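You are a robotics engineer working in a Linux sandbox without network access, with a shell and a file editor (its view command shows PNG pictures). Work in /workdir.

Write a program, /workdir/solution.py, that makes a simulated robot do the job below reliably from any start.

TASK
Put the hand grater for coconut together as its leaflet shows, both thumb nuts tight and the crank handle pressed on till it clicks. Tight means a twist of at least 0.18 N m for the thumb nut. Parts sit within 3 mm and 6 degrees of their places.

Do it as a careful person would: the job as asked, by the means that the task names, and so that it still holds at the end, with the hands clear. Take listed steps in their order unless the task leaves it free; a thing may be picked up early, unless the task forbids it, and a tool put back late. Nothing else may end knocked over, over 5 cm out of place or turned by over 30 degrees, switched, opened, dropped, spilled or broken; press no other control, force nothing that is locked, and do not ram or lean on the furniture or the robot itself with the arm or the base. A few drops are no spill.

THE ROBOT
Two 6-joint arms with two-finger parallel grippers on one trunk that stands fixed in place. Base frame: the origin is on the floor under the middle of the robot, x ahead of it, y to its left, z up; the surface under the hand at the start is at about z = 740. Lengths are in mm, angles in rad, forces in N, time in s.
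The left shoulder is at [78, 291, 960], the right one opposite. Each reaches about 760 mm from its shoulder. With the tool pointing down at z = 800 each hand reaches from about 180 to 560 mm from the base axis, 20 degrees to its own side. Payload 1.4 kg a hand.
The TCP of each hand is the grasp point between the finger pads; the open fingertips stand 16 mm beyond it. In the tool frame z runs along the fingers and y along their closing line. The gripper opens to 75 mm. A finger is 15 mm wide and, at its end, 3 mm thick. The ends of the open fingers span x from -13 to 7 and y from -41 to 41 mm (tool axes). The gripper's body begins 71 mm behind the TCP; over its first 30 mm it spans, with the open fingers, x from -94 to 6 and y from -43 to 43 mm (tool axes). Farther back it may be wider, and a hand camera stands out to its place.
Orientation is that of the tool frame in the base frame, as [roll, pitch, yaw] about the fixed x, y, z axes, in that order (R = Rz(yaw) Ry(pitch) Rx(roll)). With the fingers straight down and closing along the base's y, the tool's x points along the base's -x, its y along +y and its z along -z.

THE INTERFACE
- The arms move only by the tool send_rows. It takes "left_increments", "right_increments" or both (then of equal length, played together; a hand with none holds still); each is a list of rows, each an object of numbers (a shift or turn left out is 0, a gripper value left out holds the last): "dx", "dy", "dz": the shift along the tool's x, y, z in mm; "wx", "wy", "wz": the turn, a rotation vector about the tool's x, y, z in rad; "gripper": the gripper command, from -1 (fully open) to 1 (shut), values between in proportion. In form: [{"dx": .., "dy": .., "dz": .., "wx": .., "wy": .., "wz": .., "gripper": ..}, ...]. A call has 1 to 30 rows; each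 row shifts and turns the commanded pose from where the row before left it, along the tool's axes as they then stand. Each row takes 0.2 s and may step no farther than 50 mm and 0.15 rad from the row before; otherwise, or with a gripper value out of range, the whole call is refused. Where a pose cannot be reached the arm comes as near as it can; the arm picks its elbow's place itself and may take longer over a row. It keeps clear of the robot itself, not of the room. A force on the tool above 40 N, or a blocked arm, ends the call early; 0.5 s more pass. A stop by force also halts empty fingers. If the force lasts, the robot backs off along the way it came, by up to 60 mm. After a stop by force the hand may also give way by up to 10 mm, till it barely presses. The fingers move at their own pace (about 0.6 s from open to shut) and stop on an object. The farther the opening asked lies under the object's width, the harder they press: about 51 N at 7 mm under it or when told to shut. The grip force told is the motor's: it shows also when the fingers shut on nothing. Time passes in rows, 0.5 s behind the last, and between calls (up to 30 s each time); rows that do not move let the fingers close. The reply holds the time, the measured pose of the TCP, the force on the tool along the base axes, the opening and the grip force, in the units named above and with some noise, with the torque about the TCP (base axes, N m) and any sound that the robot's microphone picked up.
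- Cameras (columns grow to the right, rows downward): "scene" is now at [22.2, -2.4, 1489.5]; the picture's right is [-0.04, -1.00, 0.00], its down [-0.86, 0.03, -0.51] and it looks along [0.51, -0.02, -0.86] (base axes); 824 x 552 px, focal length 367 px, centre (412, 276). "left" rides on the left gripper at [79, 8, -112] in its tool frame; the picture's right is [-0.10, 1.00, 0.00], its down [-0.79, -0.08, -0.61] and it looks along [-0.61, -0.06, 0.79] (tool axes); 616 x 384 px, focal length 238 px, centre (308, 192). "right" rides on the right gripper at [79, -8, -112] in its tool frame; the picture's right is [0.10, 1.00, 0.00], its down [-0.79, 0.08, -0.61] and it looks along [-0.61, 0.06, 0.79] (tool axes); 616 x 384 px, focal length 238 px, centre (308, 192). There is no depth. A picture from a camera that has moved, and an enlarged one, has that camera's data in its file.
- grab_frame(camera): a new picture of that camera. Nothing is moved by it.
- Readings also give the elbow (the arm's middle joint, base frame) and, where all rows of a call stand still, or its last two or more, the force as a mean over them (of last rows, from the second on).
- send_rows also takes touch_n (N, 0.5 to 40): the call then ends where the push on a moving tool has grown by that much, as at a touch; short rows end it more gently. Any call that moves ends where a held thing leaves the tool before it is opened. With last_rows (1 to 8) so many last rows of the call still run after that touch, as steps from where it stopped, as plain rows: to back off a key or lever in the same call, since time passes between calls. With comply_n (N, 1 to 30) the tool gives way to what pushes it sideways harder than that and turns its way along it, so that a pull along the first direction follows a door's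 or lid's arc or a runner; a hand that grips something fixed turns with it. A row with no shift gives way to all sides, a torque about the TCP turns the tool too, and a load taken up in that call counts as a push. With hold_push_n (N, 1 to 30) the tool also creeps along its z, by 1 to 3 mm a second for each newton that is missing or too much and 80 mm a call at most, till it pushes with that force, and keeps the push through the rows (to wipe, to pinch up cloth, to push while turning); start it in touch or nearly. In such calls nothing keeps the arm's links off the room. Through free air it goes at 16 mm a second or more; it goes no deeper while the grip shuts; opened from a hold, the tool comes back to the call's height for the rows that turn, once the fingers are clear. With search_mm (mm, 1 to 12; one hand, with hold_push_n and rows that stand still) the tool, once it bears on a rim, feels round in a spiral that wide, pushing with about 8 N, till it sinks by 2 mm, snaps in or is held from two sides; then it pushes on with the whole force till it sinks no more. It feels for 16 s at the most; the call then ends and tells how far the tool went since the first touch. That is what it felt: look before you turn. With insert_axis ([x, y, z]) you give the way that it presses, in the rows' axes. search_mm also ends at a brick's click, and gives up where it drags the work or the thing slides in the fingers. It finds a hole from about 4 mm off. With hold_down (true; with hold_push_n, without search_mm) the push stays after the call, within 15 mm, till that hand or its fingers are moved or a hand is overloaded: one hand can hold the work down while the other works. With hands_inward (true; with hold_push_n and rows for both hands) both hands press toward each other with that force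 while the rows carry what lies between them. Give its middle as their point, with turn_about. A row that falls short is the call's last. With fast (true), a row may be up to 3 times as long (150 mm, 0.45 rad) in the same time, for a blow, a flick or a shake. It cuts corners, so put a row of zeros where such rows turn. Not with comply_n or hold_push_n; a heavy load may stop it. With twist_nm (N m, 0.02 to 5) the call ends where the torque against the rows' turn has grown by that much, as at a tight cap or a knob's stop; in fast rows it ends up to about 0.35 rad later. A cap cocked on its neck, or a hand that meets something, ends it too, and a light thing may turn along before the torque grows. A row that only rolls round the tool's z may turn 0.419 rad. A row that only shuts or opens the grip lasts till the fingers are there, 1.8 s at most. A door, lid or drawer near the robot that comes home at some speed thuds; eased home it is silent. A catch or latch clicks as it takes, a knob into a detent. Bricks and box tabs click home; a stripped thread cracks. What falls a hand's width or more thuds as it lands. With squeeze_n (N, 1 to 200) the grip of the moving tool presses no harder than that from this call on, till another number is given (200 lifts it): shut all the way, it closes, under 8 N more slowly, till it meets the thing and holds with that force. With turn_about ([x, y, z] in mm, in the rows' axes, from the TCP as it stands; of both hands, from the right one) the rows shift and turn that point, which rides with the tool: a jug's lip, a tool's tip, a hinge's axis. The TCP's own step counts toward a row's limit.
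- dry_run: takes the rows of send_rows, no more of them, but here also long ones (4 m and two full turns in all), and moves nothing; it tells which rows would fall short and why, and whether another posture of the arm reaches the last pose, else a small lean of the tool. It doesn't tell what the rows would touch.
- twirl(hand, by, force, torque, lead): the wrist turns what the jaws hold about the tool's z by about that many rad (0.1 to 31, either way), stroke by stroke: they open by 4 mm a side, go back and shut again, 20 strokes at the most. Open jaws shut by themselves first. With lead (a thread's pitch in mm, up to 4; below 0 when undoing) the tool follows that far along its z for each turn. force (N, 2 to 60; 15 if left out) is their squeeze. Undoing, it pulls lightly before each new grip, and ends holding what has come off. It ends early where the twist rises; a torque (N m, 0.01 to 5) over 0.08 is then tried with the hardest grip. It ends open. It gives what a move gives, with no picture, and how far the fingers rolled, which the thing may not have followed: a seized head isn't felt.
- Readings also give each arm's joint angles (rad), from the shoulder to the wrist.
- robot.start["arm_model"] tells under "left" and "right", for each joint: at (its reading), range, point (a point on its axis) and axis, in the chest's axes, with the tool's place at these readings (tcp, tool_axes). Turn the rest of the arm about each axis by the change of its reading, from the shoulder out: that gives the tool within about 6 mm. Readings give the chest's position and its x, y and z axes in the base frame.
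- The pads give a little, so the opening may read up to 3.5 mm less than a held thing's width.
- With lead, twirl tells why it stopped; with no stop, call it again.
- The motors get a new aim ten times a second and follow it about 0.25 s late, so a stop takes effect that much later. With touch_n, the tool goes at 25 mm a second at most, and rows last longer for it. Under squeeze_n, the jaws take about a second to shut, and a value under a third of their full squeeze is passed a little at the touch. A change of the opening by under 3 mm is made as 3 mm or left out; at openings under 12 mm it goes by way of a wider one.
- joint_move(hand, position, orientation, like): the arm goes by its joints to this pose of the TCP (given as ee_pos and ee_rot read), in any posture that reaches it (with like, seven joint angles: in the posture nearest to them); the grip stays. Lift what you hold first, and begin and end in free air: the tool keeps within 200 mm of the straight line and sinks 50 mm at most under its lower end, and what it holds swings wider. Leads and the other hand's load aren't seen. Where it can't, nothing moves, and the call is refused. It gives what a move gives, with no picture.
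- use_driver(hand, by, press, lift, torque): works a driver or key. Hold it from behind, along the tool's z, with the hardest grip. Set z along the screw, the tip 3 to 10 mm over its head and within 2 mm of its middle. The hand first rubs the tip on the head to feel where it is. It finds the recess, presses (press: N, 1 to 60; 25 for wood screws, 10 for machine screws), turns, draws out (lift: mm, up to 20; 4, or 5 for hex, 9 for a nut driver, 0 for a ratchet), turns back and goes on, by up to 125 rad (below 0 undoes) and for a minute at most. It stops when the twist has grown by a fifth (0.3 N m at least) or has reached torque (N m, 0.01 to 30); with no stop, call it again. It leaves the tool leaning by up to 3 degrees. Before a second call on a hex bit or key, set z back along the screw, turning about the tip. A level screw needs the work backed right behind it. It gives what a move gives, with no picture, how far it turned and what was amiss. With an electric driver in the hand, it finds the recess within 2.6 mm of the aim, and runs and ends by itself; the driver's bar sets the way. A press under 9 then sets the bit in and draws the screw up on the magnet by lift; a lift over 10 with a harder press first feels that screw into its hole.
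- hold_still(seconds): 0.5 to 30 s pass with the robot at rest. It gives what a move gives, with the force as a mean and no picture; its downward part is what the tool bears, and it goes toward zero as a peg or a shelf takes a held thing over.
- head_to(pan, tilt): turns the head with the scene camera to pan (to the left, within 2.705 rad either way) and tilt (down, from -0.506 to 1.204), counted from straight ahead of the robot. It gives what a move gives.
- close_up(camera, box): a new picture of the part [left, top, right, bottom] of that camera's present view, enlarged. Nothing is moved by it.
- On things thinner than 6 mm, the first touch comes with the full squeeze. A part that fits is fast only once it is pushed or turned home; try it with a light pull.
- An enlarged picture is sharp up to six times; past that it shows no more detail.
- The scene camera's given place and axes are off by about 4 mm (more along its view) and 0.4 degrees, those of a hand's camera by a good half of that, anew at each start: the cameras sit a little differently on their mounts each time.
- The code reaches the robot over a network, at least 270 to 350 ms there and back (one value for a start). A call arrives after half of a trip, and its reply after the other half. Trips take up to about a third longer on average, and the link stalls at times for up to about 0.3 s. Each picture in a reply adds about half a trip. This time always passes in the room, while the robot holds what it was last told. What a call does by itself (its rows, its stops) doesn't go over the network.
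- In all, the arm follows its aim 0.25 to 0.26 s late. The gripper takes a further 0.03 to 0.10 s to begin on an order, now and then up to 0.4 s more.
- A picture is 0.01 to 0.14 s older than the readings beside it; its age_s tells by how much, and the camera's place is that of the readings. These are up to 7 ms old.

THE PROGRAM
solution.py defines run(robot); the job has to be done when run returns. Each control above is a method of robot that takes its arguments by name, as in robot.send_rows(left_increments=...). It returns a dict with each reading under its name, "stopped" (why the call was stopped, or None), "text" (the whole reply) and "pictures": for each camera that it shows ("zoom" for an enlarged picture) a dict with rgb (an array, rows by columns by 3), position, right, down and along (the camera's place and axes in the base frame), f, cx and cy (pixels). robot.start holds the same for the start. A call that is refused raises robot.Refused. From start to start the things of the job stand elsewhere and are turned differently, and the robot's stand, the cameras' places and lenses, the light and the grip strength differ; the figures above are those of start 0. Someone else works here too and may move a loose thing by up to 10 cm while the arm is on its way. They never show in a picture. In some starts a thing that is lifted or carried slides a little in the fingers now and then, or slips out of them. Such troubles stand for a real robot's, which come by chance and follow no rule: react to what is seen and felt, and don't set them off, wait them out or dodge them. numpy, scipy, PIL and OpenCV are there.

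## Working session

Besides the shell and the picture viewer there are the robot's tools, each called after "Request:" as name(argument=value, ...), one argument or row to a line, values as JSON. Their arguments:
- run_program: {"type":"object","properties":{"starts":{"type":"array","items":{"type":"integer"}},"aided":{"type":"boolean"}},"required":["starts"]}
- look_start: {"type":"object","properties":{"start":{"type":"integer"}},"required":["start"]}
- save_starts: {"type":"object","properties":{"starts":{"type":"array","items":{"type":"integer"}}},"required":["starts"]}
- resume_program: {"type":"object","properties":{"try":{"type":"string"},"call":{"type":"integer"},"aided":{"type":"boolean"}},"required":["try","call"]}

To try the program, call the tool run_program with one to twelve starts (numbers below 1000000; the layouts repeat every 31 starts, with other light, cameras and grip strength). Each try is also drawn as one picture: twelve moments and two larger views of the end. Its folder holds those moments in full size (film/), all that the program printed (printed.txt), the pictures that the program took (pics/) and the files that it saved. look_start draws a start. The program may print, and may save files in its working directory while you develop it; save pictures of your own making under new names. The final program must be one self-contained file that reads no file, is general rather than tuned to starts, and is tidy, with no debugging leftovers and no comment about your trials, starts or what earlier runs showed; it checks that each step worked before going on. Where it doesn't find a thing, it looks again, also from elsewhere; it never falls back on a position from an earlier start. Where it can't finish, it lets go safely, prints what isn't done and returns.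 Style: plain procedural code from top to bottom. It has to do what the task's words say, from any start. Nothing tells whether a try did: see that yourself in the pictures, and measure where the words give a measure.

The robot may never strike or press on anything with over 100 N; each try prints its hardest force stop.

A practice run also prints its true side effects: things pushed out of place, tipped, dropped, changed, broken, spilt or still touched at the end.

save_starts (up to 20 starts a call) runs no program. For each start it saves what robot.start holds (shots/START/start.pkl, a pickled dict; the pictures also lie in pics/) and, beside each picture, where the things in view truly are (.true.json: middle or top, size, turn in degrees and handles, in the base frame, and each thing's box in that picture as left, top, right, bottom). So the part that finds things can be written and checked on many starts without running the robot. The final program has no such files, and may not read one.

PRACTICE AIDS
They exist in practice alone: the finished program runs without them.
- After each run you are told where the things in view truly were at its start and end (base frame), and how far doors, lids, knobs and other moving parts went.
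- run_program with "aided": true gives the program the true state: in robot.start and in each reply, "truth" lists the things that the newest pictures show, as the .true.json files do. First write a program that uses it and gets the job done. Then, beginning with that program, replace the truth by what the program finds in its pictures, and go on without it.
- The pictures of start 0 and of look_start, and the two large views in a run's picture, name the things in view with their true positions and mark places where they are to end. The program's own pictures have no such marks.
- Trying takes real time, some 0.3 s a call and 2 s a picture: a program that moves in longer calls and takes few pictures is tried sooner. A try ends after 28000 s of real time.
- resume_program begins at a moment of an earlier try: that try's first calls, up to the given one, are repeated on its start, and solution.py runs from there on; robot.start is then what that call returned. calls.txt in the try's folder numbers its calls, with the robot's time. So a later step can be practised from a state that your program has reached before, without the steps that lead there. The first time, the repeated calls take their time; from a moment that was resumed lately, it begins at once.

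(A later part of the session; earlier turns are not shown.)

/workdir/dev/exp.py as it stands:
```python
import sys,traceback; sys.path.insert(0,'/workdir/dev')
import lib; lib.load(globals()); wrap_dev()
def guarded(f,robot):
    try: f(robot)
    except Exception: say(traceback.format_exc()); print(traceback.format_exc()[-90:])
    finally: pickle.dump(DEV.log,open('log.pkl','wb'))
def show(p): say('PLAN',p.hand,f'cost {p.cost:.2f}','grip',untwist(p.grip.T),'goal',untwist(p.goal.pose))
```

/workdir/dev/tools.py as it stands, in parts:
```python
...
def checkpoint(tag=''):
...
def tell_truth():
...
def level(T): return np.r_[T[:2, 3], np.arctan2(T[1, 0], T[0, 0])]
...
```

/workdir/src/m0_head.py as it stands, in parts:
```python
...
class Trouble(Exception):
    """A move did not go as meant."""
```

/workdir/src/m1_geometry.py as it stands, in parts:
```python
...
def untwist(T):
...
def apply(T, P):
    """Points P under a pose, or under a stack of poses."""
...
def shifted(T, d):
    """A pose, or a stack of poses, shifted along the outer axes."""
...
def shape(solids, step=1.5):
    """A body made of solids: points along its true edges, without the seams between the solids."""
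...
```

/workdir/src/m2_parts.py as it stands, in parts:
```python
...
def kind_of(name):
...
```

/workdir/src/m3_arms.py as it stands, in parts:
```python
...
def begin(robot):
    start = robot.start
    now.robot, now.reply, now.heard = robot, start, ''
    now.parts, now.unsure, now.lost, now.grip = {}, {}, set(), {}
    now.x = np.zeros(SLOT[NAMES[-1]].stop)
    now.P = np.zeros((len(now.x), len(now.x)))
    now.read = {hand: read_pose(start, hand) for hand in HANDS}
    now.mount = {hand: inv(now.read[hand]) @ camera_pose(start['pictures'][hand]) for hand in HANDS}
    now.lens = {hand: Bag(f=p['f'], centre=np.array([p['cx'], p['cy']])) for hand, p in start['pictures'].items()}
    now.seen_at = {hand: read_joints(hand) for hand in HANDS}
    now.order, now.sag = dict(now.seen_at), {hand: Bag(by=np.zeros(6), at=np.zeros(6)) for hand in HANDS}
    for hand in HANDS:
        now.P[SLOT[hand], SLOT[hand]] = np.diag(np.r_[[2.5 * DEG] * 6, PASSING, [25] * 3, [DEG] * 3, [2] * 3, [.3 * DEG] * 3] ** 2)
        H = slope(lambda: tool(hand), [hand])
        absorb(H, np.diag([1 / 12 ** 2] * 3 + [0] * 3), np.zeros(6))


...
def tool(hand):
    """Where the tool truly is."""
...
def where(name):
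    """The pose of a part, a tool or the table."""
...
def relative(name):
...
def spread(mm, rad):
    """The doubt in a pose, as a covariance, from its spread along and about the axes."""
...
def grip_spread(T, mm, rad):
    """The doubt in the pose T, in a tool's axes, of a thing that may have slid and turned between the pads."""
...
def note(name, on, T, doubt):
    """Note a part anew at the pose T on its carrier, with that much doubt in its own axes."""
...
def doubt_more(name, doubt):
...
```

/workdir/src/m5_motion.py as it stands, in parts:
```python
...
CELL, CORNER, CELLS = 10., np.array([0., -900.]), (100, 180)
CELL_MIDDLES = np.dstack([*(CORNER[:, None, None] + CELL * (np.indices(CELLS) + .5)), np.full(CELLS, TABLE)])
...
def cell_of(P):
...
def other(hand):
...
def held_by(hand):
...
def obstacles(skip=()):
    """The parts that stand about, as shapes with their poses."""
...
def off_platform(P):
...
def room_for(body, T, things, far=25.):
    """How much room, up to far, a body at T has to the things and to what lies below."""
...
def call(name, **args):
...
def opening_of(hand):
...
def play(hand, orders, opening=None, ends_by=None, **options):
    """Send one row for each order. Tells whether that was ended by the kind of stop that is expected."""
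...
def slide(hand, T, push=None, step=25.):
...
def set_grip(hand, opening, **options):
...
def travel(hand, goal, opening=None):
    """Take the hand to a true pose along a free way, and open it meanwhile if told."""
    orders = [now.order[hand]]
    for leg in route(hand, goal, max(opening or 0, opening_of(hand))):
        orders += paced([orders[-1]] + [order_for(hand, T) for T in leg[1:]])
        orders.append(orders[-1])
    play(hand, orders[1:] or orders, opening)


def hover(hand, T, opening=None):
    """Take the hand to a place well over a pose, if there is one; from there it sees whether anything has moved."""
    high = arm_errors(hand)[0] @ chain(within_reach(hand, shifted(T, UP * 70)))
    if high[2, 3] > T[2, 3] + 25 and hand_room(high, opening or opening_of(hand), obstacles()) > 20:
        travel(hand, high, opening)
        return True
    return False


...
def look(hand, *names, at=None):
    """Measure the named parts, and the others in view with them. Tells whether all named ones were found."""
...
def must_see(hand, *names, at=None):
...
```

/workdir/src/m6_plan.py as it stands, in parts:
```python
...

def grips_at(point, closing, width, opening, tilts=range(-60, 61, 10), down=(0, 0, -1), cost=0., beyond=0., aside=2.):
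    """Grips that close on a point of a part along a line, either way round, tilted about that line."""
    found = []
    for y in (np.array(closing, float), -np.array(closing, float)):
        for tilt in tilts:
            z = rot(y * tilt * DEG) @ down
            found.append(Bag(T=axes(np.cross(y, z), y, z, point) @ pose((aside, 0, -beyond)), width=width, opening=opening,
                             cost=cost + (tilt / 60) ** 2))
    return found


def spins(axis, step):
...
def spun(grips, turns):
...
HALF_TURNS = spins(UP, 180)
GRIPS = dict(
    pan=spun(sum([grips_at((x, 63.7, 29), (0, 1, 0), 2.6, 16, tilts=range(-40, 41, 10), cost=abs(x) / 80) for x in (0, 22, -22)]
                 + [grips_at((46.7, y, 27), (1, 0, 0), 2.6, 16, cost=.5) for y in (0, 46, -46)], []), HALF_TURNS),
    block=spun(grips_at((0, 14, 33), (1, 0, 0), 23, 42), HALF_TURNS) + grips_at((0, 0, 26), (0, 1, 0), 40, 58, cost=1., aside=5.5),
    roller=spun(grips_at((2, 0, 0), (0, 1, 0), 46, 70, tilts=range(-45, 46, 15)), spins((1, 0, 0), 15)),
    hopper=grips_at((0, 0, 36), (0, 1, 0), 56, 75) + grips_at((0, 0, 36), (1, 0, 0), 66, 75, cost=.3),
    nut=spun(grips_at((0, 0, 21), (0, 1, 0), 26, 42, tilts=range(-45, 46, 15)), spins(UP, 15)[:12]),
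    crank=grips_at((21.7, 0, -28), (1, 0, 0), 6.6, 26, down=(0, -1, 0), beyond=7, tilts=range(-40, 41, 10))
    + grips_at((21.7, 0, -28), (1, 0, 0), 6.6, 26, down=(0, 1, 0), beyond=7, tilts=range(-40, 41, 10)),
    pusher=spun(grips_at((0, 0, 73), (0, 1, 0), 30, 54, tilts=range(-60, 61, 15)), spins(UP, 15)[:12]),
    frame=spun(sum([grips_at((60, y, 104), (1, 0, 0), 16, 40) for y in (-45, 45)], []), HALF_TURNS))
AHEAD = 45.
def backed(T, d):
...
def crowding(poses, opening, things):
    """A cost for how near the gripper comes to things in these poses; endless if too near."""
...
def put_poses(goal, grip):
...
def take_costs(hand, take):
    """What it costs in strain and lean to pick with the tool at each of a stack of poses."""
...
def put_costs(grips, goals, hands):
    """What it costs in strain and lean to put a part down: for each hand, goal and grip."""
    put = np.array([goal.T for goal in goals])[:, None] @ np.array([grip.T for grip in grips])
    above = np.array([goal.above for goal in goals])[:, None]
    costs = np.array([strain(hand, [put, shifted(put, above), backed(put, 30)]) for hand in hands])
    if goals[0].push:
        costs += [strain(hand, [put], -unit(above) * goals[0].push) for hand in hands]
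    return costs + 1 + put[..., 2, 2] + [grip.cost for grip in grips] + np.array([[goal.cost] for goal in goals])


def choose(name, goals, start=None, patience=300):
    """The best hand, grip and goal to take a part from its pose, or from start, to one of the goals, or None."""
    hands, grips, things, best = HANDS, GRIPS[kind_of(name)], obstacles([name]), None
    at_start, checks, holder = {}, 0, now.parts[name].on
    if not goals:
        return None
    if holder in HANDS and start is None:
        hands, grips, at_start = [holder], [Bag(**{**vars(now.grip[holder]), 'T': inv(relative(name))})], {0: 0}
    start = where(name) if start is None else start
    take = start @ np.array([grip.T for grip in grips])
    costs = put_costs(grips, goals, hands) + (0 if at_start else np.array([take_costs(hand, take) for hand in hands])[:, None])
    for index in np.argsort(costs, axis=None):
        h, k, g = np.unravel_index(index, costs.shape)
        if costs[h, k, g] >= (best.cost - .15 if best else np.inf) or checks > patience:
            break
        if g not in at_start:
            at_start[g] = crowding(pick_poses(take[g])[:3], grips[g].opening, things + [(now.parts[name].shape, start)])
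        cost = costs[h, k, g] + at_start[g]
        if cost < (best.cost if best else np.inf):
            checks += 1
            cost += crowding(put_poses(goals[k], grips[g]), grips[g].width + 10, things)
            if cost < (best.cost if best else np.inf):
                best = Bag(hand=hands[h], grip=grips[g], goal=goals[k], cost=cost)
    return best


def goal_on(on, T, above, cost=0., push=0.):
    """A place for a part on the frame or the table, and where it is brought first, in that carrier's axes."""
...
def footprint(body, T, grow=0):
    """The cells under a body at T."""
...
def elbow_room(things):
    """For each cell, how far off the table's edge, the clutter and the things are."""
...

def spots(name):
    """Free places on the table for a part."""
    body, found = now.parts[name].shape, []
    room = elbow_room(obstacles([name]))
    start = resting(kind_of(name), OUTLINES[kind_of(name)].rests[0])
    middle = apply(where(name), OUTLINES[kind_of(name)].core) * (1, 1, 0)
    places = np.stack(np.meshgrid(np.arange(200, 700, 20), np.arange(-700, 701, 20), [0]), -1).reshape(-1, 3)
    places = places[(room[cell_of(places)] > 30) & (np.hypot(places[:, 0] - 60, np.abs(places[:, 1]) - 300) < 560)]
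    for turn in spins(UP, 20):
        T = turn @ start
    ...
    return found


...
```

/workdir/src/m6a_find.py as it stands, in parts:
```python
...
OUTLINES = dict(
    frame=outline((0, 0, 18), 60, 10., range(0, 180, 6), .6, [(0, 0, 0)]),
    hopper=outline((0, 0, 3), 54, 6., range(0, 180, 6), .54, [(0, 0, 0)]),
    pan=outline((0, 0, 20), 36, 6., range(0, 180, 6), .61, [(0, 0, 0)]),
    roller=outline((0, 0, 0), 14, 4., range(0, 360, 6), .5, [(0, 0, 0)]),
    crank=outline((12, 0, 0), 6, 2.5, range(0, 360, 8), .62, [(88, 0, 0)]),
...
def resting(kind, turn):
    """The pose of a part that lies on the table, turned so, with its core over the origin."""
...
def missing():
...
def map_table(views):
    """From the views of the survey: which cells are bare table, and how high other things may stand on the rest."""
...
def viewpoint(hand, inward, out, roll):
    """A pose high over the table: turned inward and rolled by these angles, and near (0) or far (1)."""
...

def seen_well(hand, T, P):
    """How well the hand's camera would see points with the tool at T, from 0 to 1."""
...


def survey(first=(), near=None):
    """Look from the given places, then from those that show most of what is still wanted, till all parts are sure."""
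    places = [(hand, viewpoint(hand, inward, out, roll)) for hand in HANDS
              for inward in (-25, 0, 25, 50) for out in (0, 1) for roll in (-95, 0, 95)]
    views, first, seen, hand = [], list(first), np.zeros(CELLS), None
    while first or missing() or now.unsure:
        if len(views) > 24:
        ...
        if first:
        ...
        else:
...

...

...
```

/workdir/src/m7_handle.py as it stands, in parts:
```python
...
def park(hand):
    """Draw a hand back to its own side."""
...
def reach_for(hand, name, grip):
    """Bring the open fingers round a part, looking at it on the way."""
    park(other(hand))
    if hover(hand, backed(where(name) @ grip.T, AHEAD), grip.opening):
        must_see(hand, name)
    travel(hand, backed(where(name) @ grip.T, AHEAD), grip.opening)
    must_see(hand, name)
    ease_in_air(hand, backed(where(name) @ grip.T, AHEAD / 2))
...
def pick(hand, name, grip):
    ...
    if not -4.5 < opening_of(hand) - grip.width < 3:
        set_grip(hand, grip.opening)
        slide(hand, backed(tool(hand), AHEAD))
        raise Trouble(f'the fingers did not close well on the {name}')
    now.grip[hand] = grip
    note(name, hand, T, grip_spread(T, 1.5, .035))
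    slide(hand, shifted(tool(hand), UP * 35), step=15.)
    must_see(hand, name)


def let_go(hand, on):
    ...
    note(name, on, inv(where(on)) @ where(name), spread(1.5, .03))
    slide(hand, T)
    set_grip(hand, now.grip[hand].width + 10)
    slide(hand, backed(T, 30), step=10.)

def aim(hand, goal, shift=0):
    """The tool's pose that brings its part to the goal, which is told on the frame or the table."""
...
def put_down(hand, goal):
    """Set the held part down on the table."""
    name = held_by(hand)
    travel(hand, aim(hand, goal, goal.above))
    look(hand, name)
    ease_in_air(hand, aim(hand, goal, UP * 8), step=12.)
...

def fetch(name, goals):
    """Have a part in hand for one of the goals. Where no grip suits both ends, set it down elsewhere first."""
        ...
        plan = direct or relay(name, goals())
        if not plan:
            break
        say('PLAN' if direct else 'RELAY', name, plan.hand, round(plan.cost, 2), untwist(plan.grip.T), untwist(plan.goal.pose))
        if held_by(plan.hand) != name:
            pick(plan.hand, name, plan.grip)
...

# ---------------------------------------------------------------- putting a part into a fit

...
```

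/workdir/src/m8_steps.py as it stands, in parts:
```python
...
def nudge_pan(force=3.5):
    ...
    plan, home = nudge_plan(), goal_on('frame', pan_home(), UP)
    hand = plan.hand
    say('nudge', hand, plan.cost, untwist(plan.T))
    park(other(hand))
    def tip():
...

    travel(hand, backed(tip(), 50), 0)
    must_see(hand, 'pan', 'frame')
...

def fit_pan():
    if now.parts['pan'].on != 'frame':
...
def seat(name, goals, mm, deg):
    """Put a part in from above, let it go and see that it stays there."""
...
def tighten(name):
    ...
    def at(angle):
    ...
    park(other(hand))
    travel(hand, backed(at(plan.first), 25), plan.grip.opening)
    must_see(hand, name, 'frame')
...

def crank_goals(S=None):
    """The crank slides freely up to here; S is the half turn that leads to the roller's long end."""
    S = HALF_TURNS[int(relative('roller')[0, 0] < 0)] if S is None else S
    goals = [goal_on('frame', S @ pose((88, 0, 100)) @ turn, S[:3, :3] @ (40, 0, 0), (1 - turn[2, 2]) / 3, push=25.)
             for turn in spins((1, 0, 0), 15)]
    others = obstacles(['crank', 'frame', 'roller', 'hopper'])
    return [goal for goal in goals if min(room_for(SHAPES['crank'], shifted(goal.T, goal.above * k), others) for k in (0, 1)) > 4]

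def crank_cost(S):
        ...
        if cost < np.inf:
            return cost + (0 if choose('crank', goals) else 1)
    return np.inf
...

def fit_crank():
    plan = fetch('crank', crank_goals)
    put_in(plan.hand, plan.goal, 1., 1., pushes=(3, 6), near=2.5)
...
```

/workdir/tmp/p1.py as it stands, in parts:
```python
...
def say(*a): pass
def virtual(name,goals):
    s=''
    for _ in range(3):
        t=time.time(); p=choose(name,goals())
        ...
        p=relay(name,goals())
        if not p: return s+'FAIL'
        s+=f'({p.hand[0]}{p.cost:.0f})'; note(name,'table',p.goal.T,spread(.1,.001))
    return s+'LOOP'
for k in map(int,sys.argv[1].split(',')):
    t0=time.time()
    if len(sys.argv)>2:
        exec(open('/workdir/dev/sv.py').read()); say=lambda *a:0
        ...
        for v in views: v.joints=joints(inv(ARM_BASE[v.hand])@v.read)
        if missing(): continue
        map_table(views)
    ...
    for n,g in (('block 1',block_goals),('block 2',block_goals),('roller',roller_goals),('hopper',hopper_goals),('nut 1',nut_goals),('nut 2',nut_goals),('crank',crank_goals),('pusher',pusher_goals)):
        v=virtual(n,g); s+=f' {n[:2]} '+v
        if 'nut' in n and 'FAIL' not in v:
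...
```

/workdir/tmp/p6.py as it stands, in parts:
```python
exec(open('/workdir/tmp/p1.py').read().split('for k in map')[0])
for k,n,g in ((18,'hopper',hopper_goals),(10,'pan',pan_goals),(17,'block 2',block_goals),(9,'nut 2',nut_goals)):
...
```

```bash
cd /workdir; python - <<'E'
s=open('src/m6_plan.py').read()
a=s.index("def spots(")
s=s[:a]+'''def spots(name, keep_clear=False):
    """Places on the table for a part, off the cells to keep clear."""
    body, found = now.parts[name].shape, []
    room = np.where(keep_clear, 0, elbow_room(obstacles([name])))
    start = resting(kind_of(name), OUTLINES[kind_of(name)].rests[0])
    middle = apply(where(name), OUTLINES[kind_of(name)].core) * (1, 1, 0)
    places = np.stack(np.meshgrid(np.arange(200, 700, 20), np.arange(-700, 701, 20), [0]), -1).reshape(-1, 3)
    places = places[(room[cell_of(places)] > 20) & (np.hypot(places[:, 0] - 60, np.abs(places[:, 1]) - 300) < 560)]
    for turn in spins(UP, 20):
        least = room[cell_of(apply(turn @ start, body.dots[::3]) + places[:, None])].min(1)
        found += [goal_on('table', shifted(turn @ start, p), UP * 30, 4 * np.exp(-free / 20) + norm(p - middle) / 500)
                  for p, free in zip(places, least) if free > 0]
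    return found


def set_down_plan(name, places):
    """The best plan to set a part down on one of the cheapest places, or a few others, at which it has room."""
    places, things = sorted(places, key=lambda place: place.cost), obstacles([name])
    return choose(name, [place for place in places[:150] + places[150::1 + len(places) // 150]
                         if room_for(now.parts[name].shape, shifted(place.T, UP * 12), things, 10.) > 7])


def relay(name, goals):
    """A plan that sets a part down where it can be taken anew for one of the goals, or None."""
    grips, things = GRIPS[kind_of(name)], obstacles([name])
    G, places = np.array([grip.T for grip in grips]), spots(name)
    if not places or not goals:
        return None
    ends = put_costs(grips, goals, HANDS)
    for h, g in zip(*np.nonzero(np.isfinite(ends.min(1)))):
        k = ends[h, :, g].argmin()
        ends[h, :, g] += crowding(put_poses(goals[k], grips[g]), grips[g].width + 10, things)
    ends = ends.min(1)
    useful = np.argsort(ends.min(0))[:24]
    take = np.array([place.T for place in places])[:, None] @ G[useful]
    again = np.min([take_costs(hand, take) + ends[h, useful] for h, hand in enumerate(HANDS)], (0, 2))
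    for place, cost in zip(places, again):
        place.cost += cost
    places = [place for place in places if place.cost < np.inf]
    for _ in range(12):
        plan = set_down_plan(name, places)
        if not plan or choose(name, goals, start=plan.goal.T):
            return plan
        places = [place for place in places if gap(place.T, plan.goal.T) @ np.array([1, 80]) > 60]
    return None
'''
s=s.replace("    at_start, checks, holder = {}, 0, now.parts[name].on\n","    at_start, checks, holder = {}, 0, now.parts[name].on\n")
s=s.replace("    for index in np.argsort(costs, axis=None):\n        h, k, g","""    for hand, T in now.failed:
        if hand in hands:
            costs[hands.index(hand)] += [.8 * (gap(T, S) @ np.array([1, 100]) < 50) for S in take]
    for index in np.argsort(costs, axis=None):\n        h, k, g""")
open('src/m6_plan.py','w').write(s)

s=open('src/m3_arms.py').read()
s=s.replace("now.parts, now.unsure, now.lost, now.grip = {}, {}, set(), {}","now.parts, now.unsure, now.lost, now.grip, now.way_back, now.failed = {}, {}, set(), {}, {}, []\n    now.ground = np.full(CELLS, TABLE)")
open('src/m3_arms.py','w').write(s)

s=open('src/m5_motion.py').read()
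s=s.replace("    play(hand, orders[1:] or orders, opening)\n","    now.way_back.pop(hand, None)\n    play(hand, orders[1:] or orders, opening)\n")
s=s.replace("def hover(hand",'''def approach(hand, T, opening=None):
    """Travel to a pose from which the hand goes on in a straight line, and to which it comes back after a trouble."""
    travel(hand, T, opening)
    now.way_back[hand] = T


def hover(hand''')
open('src/m5_motion.py','w').write(s)

s=open('src/m7_handle.py').read()
s=s.replace("    travel(hand, backed(where(name) @ grip.T, AHEAD), grip.opening)\n","    now.failed.append((hand, where(name) @ grip.T))\n    approach(hand, backed(where(name) @ grip.T, AHEAD), grip.opening)\n")
s=s.replace('''        set_grip(hand, grip.opening)
        slide(hand, backed(tool(hand), AHEAD))
        raise''','''        raise''')
s=s.replace('''    slide(hand, shifted(tool(hand), UP * 35), step=15.)
    must_see(hand, name)
''','''    under_platform = off_platform(apply(where(name), now.parts[name].shape.dots) + UP * 35).min() < 6
    now.way_back[hand] = shifted(tool(hand), (90, 0, 12) if under_platform else UP * 35)
    if under_platform:
        slide(hand, shifted(tool(hand), UP * 12), step=8.)
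    slide(hand, now.way_back[hand], step=15.)
    must_see(hand, name)
    now.failed.pop()
''')
s=s.replace("    slide(hand, T)\n    set_grip(hand, now.grip[hand].width + 10)\n    slide(hand, backed(T, 30), step=10.)","    now.way_back[hand] = backed(T, 30)\n    slide(hand, T)\n    set_grip(hand, now.grip[hand].width + 10)\n    slide(hand, now.way_back.pop(hand), step=10.)")
s=s.replace("    travel(hand, aim(hand, goal, goal.above))\n    look(","    approach(hand, aim(hand, goal, goal.above))\n    look(").replace("    travel(hand, aim(hand, goal, goal.above))\n    ease_in_air","    approach(hand, aim(hand, goal, goal.above))\n    ease_in_air")
a=s.index("def fetch("); b=s.index("# ---------------------------------------------------------------- putting a part into a fit")
s=s[:a]+'''def move(name, plan):
    """Take a part to another place on the table."""
    say('MOVE', name, plan.hand, round(plan.cost, 2), untwist(plan.grip.T), level(plan.goal.T))
    if held_by(plan.hand) != name:
        pick(plan.hand, name, plan.grip)
    put_down(plan.hand, plan.goal)
    must_see(plan.hand, name)


def move_aside(name, keep_clear):
    plan = set_down_plan(name, spots(name, keep_clear))
    if not plan:
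        raise Trouble(f'there is no other place for the {name}')
    move(name, plan)


def cells_near(P, mm):
    return norm(CELL_MIDDLES[..., :2] - P[:2], axis=-1) < mm


def make_way(name, goals):
    """Where no plan is found: move a part that is in the way, or else allow the hand nearer to the clutter."""
    for blocker in [n for n, part in now.parts.items() if part.on == 'table' and n not in (name, 'frame')]:
        part = now.parts.pop(blocker)
        helps = choose(name, goals()) or relay(name, goals())
        now.parts[blocker] = part
        if helps:
            return move_aside(blocker, cells_near(where(blocker)[:3, 3], 70) | cells_near(where(name)[:3, 3], 130))
    near = cells_near(where(name)[:3, 3], 130) | cells_near(where('frame')[:3, 3], 230)
    now.ground = np.where(near, cv2.erode(now.ground, np.ones((3, 3))), now.ground)


def fetch(name, goals):
    """Have a part in hand for one of the goals. Where no grip suits both ends, set it down elsewhere first."""
    for _ in range(5):
        plan = choose(name, goals())
        if plan:
            say('PLAN', name, plan.hand, round(plan.cost, 2), untwist(plan.grip.T), untwist(plan.goal.pose))
            if held_by(plan.hand) != name:
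                pick(plan.hand, name, plan.grip)
            return plan
        plan = relay(name, goals())
        if plan:
            move(name, plan)
        else:
            make_way(name, goals)
    raise Trouble(f'no grip takes the {name} to its place')


'''+s[b:]
open('src/m7_handle.py','w').write(s)

s=open('src/m8_steps.py').read()
s=s.replace("    travel(hand, backed(tip(), 50), 0)","    approach(hand, backed(tip(), 50), 0)").replace("    travel(hand, backed(at(plan.first), 25), plan.grip.opening)","    approach(hand, backed(at(plan.first), 25), plan.grip.opening)")
s=s.replace("    hand = plan.hand\n    say('nudge'","    if not plan:\n        raise Trouble('no hand reaches into the pan')\n    hand = plan.hand\n    say('nudge'")
s=s.replace("def fit_pan():","def fit_pan(_):").replace("def fit_crank():\n","def fit_crank(_):\n    if pusher_in_way(crank_side()):\n        move_aside('pusher', crank_zone(crank_side()))\n")
s=s.replace("    S = HALF_TURNS[int(relative('roller')[0, 0] < 0)] if S is None else S\n","    S = crank_side() if S is None else S\n")
s=s.replace("def crank_goals(",'''def crank_side():
    return HALF_TURNS[int(relative('roller')[0, 0] < 0)]


def crank_zone(S):
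    return footprint(Bag(corners=box(70, 200, -75, 75, 0, 1).corners), where('frame') @ S)


def pusher_in_way(S):
    return (crank_zone(S) & footprint(SHAPES['pusher'], where('pusher'))).any()


def crank_goals(''',1)
s=s.replace("others = obstacles(['crank', 'frame', 'roller', 'hopper'])\n    return [goal for goal in goals if min(room_for(SHAPES['crank'], shifted(goal.T, goal.above * k), others) for k in (0, 1)) > 4]",
 "return [goal for goal in goals if min(room_for(SHAPES['crank'], shifted(goal.T, goal.above * k), []) for k in (0, 1)) > 4]")
s=s.replace("            return cost + (0 if choose('crank', goals) else 1)","            return cost + (0 if choose('crank', goals) else 1) + pusher_in_way(S)")
open('src/m8_steps.py','w').write(s)

open('src/m9_run.py','w').write('''# ---------------------------------------------------------------- after a trouble

def draw_back(hand):
    """Bring a hand out of wherever it is. A part that it has lost is noted as lost."""
    name = held_by(hand)
    if name:
        call('hold_still', seconds=.8)
        doubt_more(name, grip_spread(relative(name), 3, .08))
        if opening_of(hand) < now.grip[hand].width - 5 or not (look(hand, name) or opening_of(hand) > 5):
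            note(name, 'table', where(name), spread(1, .01))
            now.lost.add(name)
        else:
            now.lost.discard(name)
    if hand in now.way_back:
        if not held_by(hand):
            slide(hand, tool(hand))
            set_grip(hand, opening_of(hand) + 14)
        slide(hand, now.way_back.pop(hand), step=12.)


def find_again(name):
    """Look for a lost part from high up: first where it was, then all around."""
    near = where(name)[:3, 3]
    for hand, T in sorted(viewpoints(), key=lambda place: -seen_well(*place, near) + norm(place[1][:3, 3] - near) / 1000)[:2]:
        look_from(hand, T)
        if look(hand, name):
            return
    if name == 'frame':
        raise Trouble('the frame cannot be found')
    del now.parts[name]
    survey(near=near)


def recover():
    for hand in HANDS:
        draw_back(hand)
    while now.lost:
        find_again(now.lost.pop())


def persist(step, name):
    """Do a step; after a trouble, learn anew how things stand and try again."""
    for tries in range(6):
        try:
            if tries:
                recover()
            return step(name)
        except Trouble as why:
            print(f'{name}: {why}')
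            say('TROUBLE', name, why)
    raise Trouble(f'the {name} could not be fitted')


def finish():
    """Set down what is still held, and take the hands away."""
    for hand in HANDS:
        try:
            draw_back(hand)
            if held_by(hand):
                plan = set_down_plan(held_by(hand), spots(held_by(hand)))
                if plan:
                    put_down(hand, plan.goal)
            park(hand)
        except Trouble as why:
            print(why)


# ---------------------------------------------------------------- the job

def find_parts(_):
    first = [(hand, viewpoint(hand, *place)) for hand in HANDS for place in ((25, 0, 0), (30, 1, 95), (25, 1, -95), (-20, 1, 0))]
    map_table(survey(first))


STEPS = [('parts', find_parts),
         ('pan', fit_pan),
         ('block 1', lambda name: seat(name, block_goals, .6, 1.)),
         ('block 2', lambda name: seat(name, block_goals, .6, 1.)),
         ('roller', lambda name: seat(name, roller_goals, 1., 1.)),
         ('hopper', lambda name: seat(name, hopper_goals, .7, .6)),
         ('nut 1', fit_nut),
         ('nut 2', fit_nut),
         ('crank', fit_crank),
         ('pusher', lambda name: seat(name, pusher_goals, 1., 1.5))]


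def run(robot):
    begin(robot)
    to_do = list(STEPS)
    try:
        while to_do:
            name, step = to_do[0]
            persist(step, name)
            say('DONE', name)
            to_do.pop(0)
    except Trouble as why:
        print(why)
    finish()
    print('Not done: ' + ', '.join(name for name, _ in to_do) if to_do else 'The grater is put together.')
''')
s=open('src/m6a_find.py').read()
s=s.replace('''    places = [(hand, viewpoint(hand, inward, out, roll)) for hand in HANDS
              for inward in (-25, 0, 25, 50) for out in (0, 1) for roll in (-95, 0, 95)]
    views, first, seen, hand = [], list(first), np.zeros(CELLS), None
''','''    places, views, first, seen, hand = viewpoints(), [], list(first), np.zeros(CELLS), None
''').replace("        park(other(hand))\n        travel(hand, T, None if held_by(hand) else 0)\n","        look_from(hand, T)\n")
s=s.replace("def seen_well(",'''def viewpoints():
    return [(hand, viewpoint(hand, inward, out, roll)) for hand in HANDS
            for inward in (-25, 0, 25, 50) for out in (0, 1) for roll in (-95, 0, 95)]


def look_from(hand, T):
    park(other(hand))
    travel(hand, T, None if held_by(hand) else 0)


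def seen_well(''',1)
open('src/m6a_find.py','w').write(s)
E
grep -h "seat(" runs/0[12]*/solution.py runs/0[23]*/*.py 2>/dev/null | sort | uniq -c | head; grep -h "put_in(" runs/0[12]*/solution.py 2>/dev/null | sort | uniq -c | cut -c1-200 | head; ls runs/032_start0
python - <<'E'
s=open('/workdir/tmp/p1.py').read()
s=s.replace("        v=virtual(n,g); s+=","        if n=='crank' and pusher_in_way(crank_side()):\n            p=set_down_plan('pusher',spots('pusher',crank_zone(crank_side()))); s+=' aside' if p else ' asideFAIL'\n            if p: note('pusher','table',p.goal.T,spread(.1,.001))\n        v=virtual(n,g); s+=")
open('/workdir/tmp/p1.py','w').write(s)
E
(python tmp/p1.py 0,1,2,3,4,5,6,7,8,9 & python tmp/p1.py 10,11,12,13,14,15,16,17,18,19; wait) | grep -E "FAIL|LOOP|aside|Err"; python tmp/p1.py 0,2,4,5,8,12,13 sv
```

```text
      1     seat('pusher',pusher_goals,.8,1.); checkpoint('pusher'); tell_truth()
      1         bring(p,n,[]); put_in(h,p.goal,-UP,46,.8,1.)
      4         put_in(h,p.goal,.8,1.)
      1     put_in(h,p.goal,.8,.5)
      2     put_in(h,p.goal,.8,1.)
      1     put_in(h,p.goal,1.5,1.,(1.,),4.)
      2     put_in(h,p.goal,1.5,1.,(1.5,),3.)
calls.txt
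dbg.txt
film
film.png
log.pkl
pics
printed.txt
solution.py
10 l1.5 nudge l0.4 bl (l2)l0.3 bl l0.7 ro l2.1 ho l0.4 nu l0.5 [l150] nu l1.3 [FAIL] aside cr l1.3 pu l1.1 6s
11 l1.1 nudge l0.7 bl l0.9 bl r1.5 ro l2.4 ho l1.7 nu r2.6 [l150] nu r3.0 [r60] aside cr r1.6 pu l2.0 2s
 1 l1.3 nudge l0.6 bl (l1)l0.6 bl l1.5 ro l2.0 ho l1.1 nu r1.3 [l150] nu r2.2 [r60] cr FAIL pu r1.7 5s
 2 l1.7 nudge l1.0 bl l0.7 bl FAIL ro r1.7 ho l1.8 nu r1.0 [r145] nu l3.4 [l55] cr l1.3 pu l1.8 2s
13 l1.4 nudge r0.7 bl r0.9 bl l0.9 ro r2.6 ho l2.1 nu r1.5 [l145] nu r2.5 [r60] aside cr r1.5 pu r1.7 2s
14 l1.2 nudge l0.4 bl l2.3 bl l2.7 ro l2.0 ho l0.5 nu l0.4 [l150] nu l1.2 [r75] aside cr l1.5 pu l1.2 3s
 4 r1.3 nudge r0.5 bl (r1)r0.5 bl r0.7 ro r2.2 ho (r3)r1.0 nu r0.7 [r130] nu r1.4 [r45] aside cr r1.3 pu r1.3 4s
 5 l1.2 nudge l0.7 bl r0.8 bl (l2)l0.9 ro r2.5 ho l1.7 nu l0.8 [l150] nu r1.9 [r70] aside cr r1.3 pu r1.7 3s
 6 l1.5 nudge l0.7 bl l1.9 bl (l2)r1.4 ro l2.3 ho l1.3 nu l1.2 [l150] nu r3.1 [r60] aside cr r1.8 pu l1.7 3s
17 l2.0 nudge r0.5 bl r0.9 bl (l3)r0.6 ro r2.8 ho l1.3 nu r0.9 [l150] nu r0.9 [r85] aside cr FAIL pu r1.6 5s
19 r1.3 nudge r0.7 bl r0.6 bl r1.5 ro r2.1 ho l3.0 nu l1.4 [l135] nu r1.6 [r65] aside cr r1.2 pu r2.0 2s
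 7 (l3)r1.6 nudge FAIL bl (l3)l2.2 bl FAIL ro l5.1 ho l1.8 nu l1.3 [l135] nu FAIL cr FAIL pu (r5)l2.5 15s
 8 l1.7 nudge l0.9 bl l1.2 bl r1.3 ro l3.5 ho l2.2 nu l1.1 [l140] nu r3.0 [r55] aside cr r1.4 pu l2.0 2s
 9 l1.2 nudge r0.5 bl r1.0 bl r1.0 ro r2.0 ho l2.2 nu r0.9 [l150] nu FAIL cr FAIL pu r1.4 5sTraceback (most recent call last):
  File "/workdir/tmp/p1.py", line 22, in <module>
    s=f'{k:2d} '+virtual('pan',pan_goals); p=nudge_plan(); s+=' nudge '+(f'{p.hand[0]}{p.cost:.1f}' if p else 'FAIL'); note('pan','frame',pan_home(),spread(.1,.001))
                 ~~~~~~~^^^^^^^^^^^^^^^^^
  File "/workdir/tmp/p1.py", line 6, in virtual
    t=time.time(); p=choose(name,goals())
                     ~~~~~~^^^^^^^^^^^^^^
  File "/workdir/src/m6_plan.py", line 96, in choose
    for hand, T in now.failed:
                   ^^^^^^^^^^
AttributeError: 'types.SimpleNamespace' object has no attribute 'failed'
```

```bash
cd /workdir; sed -i 's/box(70, 200, -75, 75, 0, 1)/box(70, 175, -75, 75, 0, 1)/' src/m8_steps.py
python - <<'E'
s=open('/workdir/tmp/p1.py').read()
s=s.replace("        if not p: return s+'FAIL'\n","        if not p:\n            g0=now.ground; s+='<way>'\n            try: make_way(name,goals)\n            except Trouble: return s+'FAIL'\n            s+='g' if g0 is not now.ground else ''; continue\n").replace("for _ in range(3):","for _ in range(5):").replace("return s+'LOOP'","return s+'FAIL'")
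s=s.replace("def virtual","def move(name,plan): note(name,'table',plan.goal.T,spread(.1,.001))\ndef virtual",1).replace("if missing(): continue","now.failed=[]\n        if missing(): continue")
open('/workdir/tmp/p1.py','w').write(s)
s=open('/workdir/tmp/p2.py').read()
s=s.replace("        v=virtual(n,g)\n","        if n=='crank' and pusher_in_way(crank_side()): move_aside('pusher',crank_zone(crank_side()))\n        v=virtual(n,g); print(n,v) if 'way' in v else 0\n")
open('/workdir/tmp/p2.py','w').write(s)
E
python tmp/p2.py 1,9,17;  python tmp/p1.py 0,2,4,5,8,12,13 sv
```

```text
1
crank <way>g<way>g<way>g<way>g<way>gFAIL
   crank at [ 242. -158.] yaw -81; frame [503.  27.] yaw -85; goals 24
      left: take reach 4 free 0; put reach 18 free 12; best joint room take 0.25 blockers [('frame', -31), ('pan', -31), ('block 1', -31), ('block 2', -31), ('roller', -31), ('hopper', -31), ('crank', -31), ('nut 1', -31), ('nut 2', -31), ('pusher', -31)] ground -30
      right: take reach 3 free 0; put reach 18 free 15; best joint room take 0.49 blockers [('crank', -5)] ground 3 spots 7330
9
nut 2 <way>gr1.2
crank <way>g<way>g<way>g<way>g<way>gFAIL
   crank at [ 249. -141.] yaw -94; frame [494. -94.] yaw -100; goals 24
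      left: take reach 5 free 0; put reach 18 free 7; best joint room take 0.43 blockers [('frame', -31), ('pan', -31), ('block 1', -31), ('block 2', -31), ('roller', -31), ('hopper', -31), ('nut 1', -31), ('nut 2', -31), ('crank', -31), ('pusher', -31)] ground -30
      right: take reach 3 free 0; put reach 18 free 15; best joint room take 0.48 blockers [('frame', -9), ('hopper', -11), ('crank', -5)] ground 3 spots 5699
17
crank <way>g<way>g<way>g<way>g<way>gFAIL
   crank at [ 203. -186.] yaw -89; frame [458. -70.] yaw -100; goals 24
      left: take reach 3 free 0; put reach 18 free 11; best joint room take 0.22 blockers [('frame', -32), ('pan', -32), ('block 1', -32), ('block 2', -32), ('roller', -32), ('hopper', -32), ('crank', -32), ('nut 1', -32), ('nut 2', -32), ('pusher', -32)] ground -30
      right: take reach 3 free 0; put reach 18 free 15; best joint room take 0.44 blockers [('crank', -5), ('pusher', 1)] ground 3 spots 5113
 0 l1.4 nudge r1.1 bl r0.8 bl (l1)l0.9 ro r1.3 ho l1.8 nu r1.3 [l150] nu r2.3 [r60] cr r1.5 pu l2.1 3s
 2 l1.8 nudge l1.1 bl l0.6 bl <way>g<way>g<way>g<way>g<way>gFAIL ro r2.2 ho (l3)l1.2 nu l1.3 [r140] nu l3.2 [l55] cr l1.6 pu l1.9 23s
 4 r1.3 nudge r0.5 bl r3.1 bl r0.6 ro r1.0 ho (r2)r1.0 nu r0.7 [r135] nu r1.4 [r45] cr r1.5 pu r1.3 3s
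 5 l1.2 nudge l0.7 bl (l1)l0.8 bl r0.8 ro l2.4 ho l1.7 nu l0.8 [l150] nu r2.6 [r70] aside cr r1.5 pu r2.0 3s
 8 l1.7 nudge l0.9 bl l1.2 bl r1.5 ro l3.5 ho l2.1 nu l1.0 [l145] nu r3.0 [r55] aside cr r1.7 pu l2.9 2s
12 l1.2 nudge l0.6 bl l0.6 bl l2.8 ro l1.0 ho l1.8 nu l1.3 [l120] nu l1.5 [l50] cr l1.5 pu l1.3 2s
13 l1.4 nudge r0.8 bl l1.0 bl r0.9 ro r1.8 ho l2.3 nu r1.8 [l150] nu r2.6 [r60] cr r1.7 pu r2.0 2s
```

```bash
cd /workdir; python - <<'E'
s=open('src/m6_plan.py').read()
s=s.replace("cost=0., beyond=0., aside=2.):","cost=0., beyond=0., aside=2., fits=True):").replace('''tilted about that line."""''','''tilted about that line.

    A grip that does not fit is only good for moving the part about on the table.
    """''')
s=s.replace("                             cost=cost + (tilt / 60) ** 2))","                             cost=cost + (tilt / 60) ** 2, fits=fits))")
s=s.replace("cost=1., aside=5.5)","cost=1., aside=5.5, fits=False)")
a=s.index("    crank=grips_at("); b=s.index("    pusher=spun(")
s=s[:a]+'''    crank=sum([grips_at((21.7, 0, -28), (1, 0, 0), 6.6, 26, range(-40, 41, 10), (0, s, 0), beyond=7)
               + grips_at((50, 0, -55), (0, 0, 1), 20.4, 40, range(-45, 46, 15), (0, s, 0), 1., 10, fits=False) for s in (1, -1)], []),
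'''+s[b:]
s=s.replace("    return costs + 1 + put[..., 2, 2] + [grip.cost for grip in grips] +","    own = [grip.cost if grip.fits or goals[0].on == 'table' else np.inf for grip in grips]\n    return costs + 1 + put[..., 2, 2] + own +")
open('src/m6_plan.py','w').write(s)
s=open('src/m9_run.py').read()
s=s.replace("block_goals, .6, 1.","block_goals, .8, 1.").replace("roller_goals, 1., 1.","roller_goals, .8, 1.").replace("hopper_goals, .7, .6","hopper_goals, .8, .5").replace("pusher_goals, 1., 1.5","pusher_goals, .8, 1.")
open('src/m9_run.py','w').write(s)
E
(python tmp/p1.py 0,1,3,4,5,6,8,9 & python tmp/p1.py 10,11,12,13,14,15,16,17,18,19; wait) | grep -E "FAIL|way|Err|cr \("
cat > dev/build.py <<'E'
"""python dev/build.py dev  -> solution.py execs the sources with logging;  python dev/build.py -> tidy single file"""
import sys,glob,re,ast
if sys.argv[1:]==['dev']:
    open('/workdir/solution.py','w').write("exec(open('/workdir/dev/exp.py').read())\nexec(open('/workdir/dev/full.py').read())\n"); sys.exit()
src='\n\n\n'.join(open(f).read().strip('\n') for f in sorted(glob.glob('/workdir/src/m*.py')))+'\n'
lines=src.split('\n'); drop=set()
def is_say(n): return isinstance(n,ast.Expr) and isinstance(n.value,ast.Call) and getattr(n.value.func,'id','')=='say'
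for n in ast.walk(ast.parse(src)):
    if is_say(n) or isinstance(n,ast.If) and not n.orelse and all(map(is_say,n.body)): drop|=set(range(n.lineno-1,n.end_lineno))
out='\n'.join(l for i,l in enumerate(lines) if i not in drop); ast.parse(out); assert 'say(' not in out
open(sys.argv[1] if sys.argv[1:] else '/workdir/solution.py','w').write(out); print(len(out.split('\n')),'lines')
E
cat > dev/full.py <<'E'
run0=run; persist0=persist; recover0=recover
def persist(step,name):
    persist0(step,name); checkpoint(name); tell_truth()
def run(robot):
    DEV.aided=False
    guarded(run0,robot)
E
python dev/build.py tmp/sol.py; python -m pyflakes tmp/sol.py 2>&1 | head; python dev/build.py dev
```

```text
10 l1.5 nudge l0.4 bl (l2)l0.3 bl l0.7 ro l2.1 ho l0.4 nu l0.5 [l150] nu l1.3 [FAIL] aside cr l1.3 pu l1.1 6s
 1 l1.3 nudge l0.6 bl (l1)l0.6 bl l1.5 ro l2.0 ho l1.1 nu r1.3 [l150] nu r2.2 [r60] cr (r3)r1.5 pu r1.7 6s
17 l2.0 nudge r0.5 bl r0.9 bl (l3)r0.6 ro r2.8 ho l1.3 nu r0.9 [l150] nu r0.9 [r85] aside cr (r3)r1.5 pu r1.4 6s
 9 l1.2 nudge r0.5 bl r1.0 bl r1.0 ro r2.0 ho l2.2 nu r0.9 [l150] nu <way>gr1.2 [r80] cr (r3)r1.5 pu r1.4 10s
1898 lines
python3.13: No module named pyflakes
```

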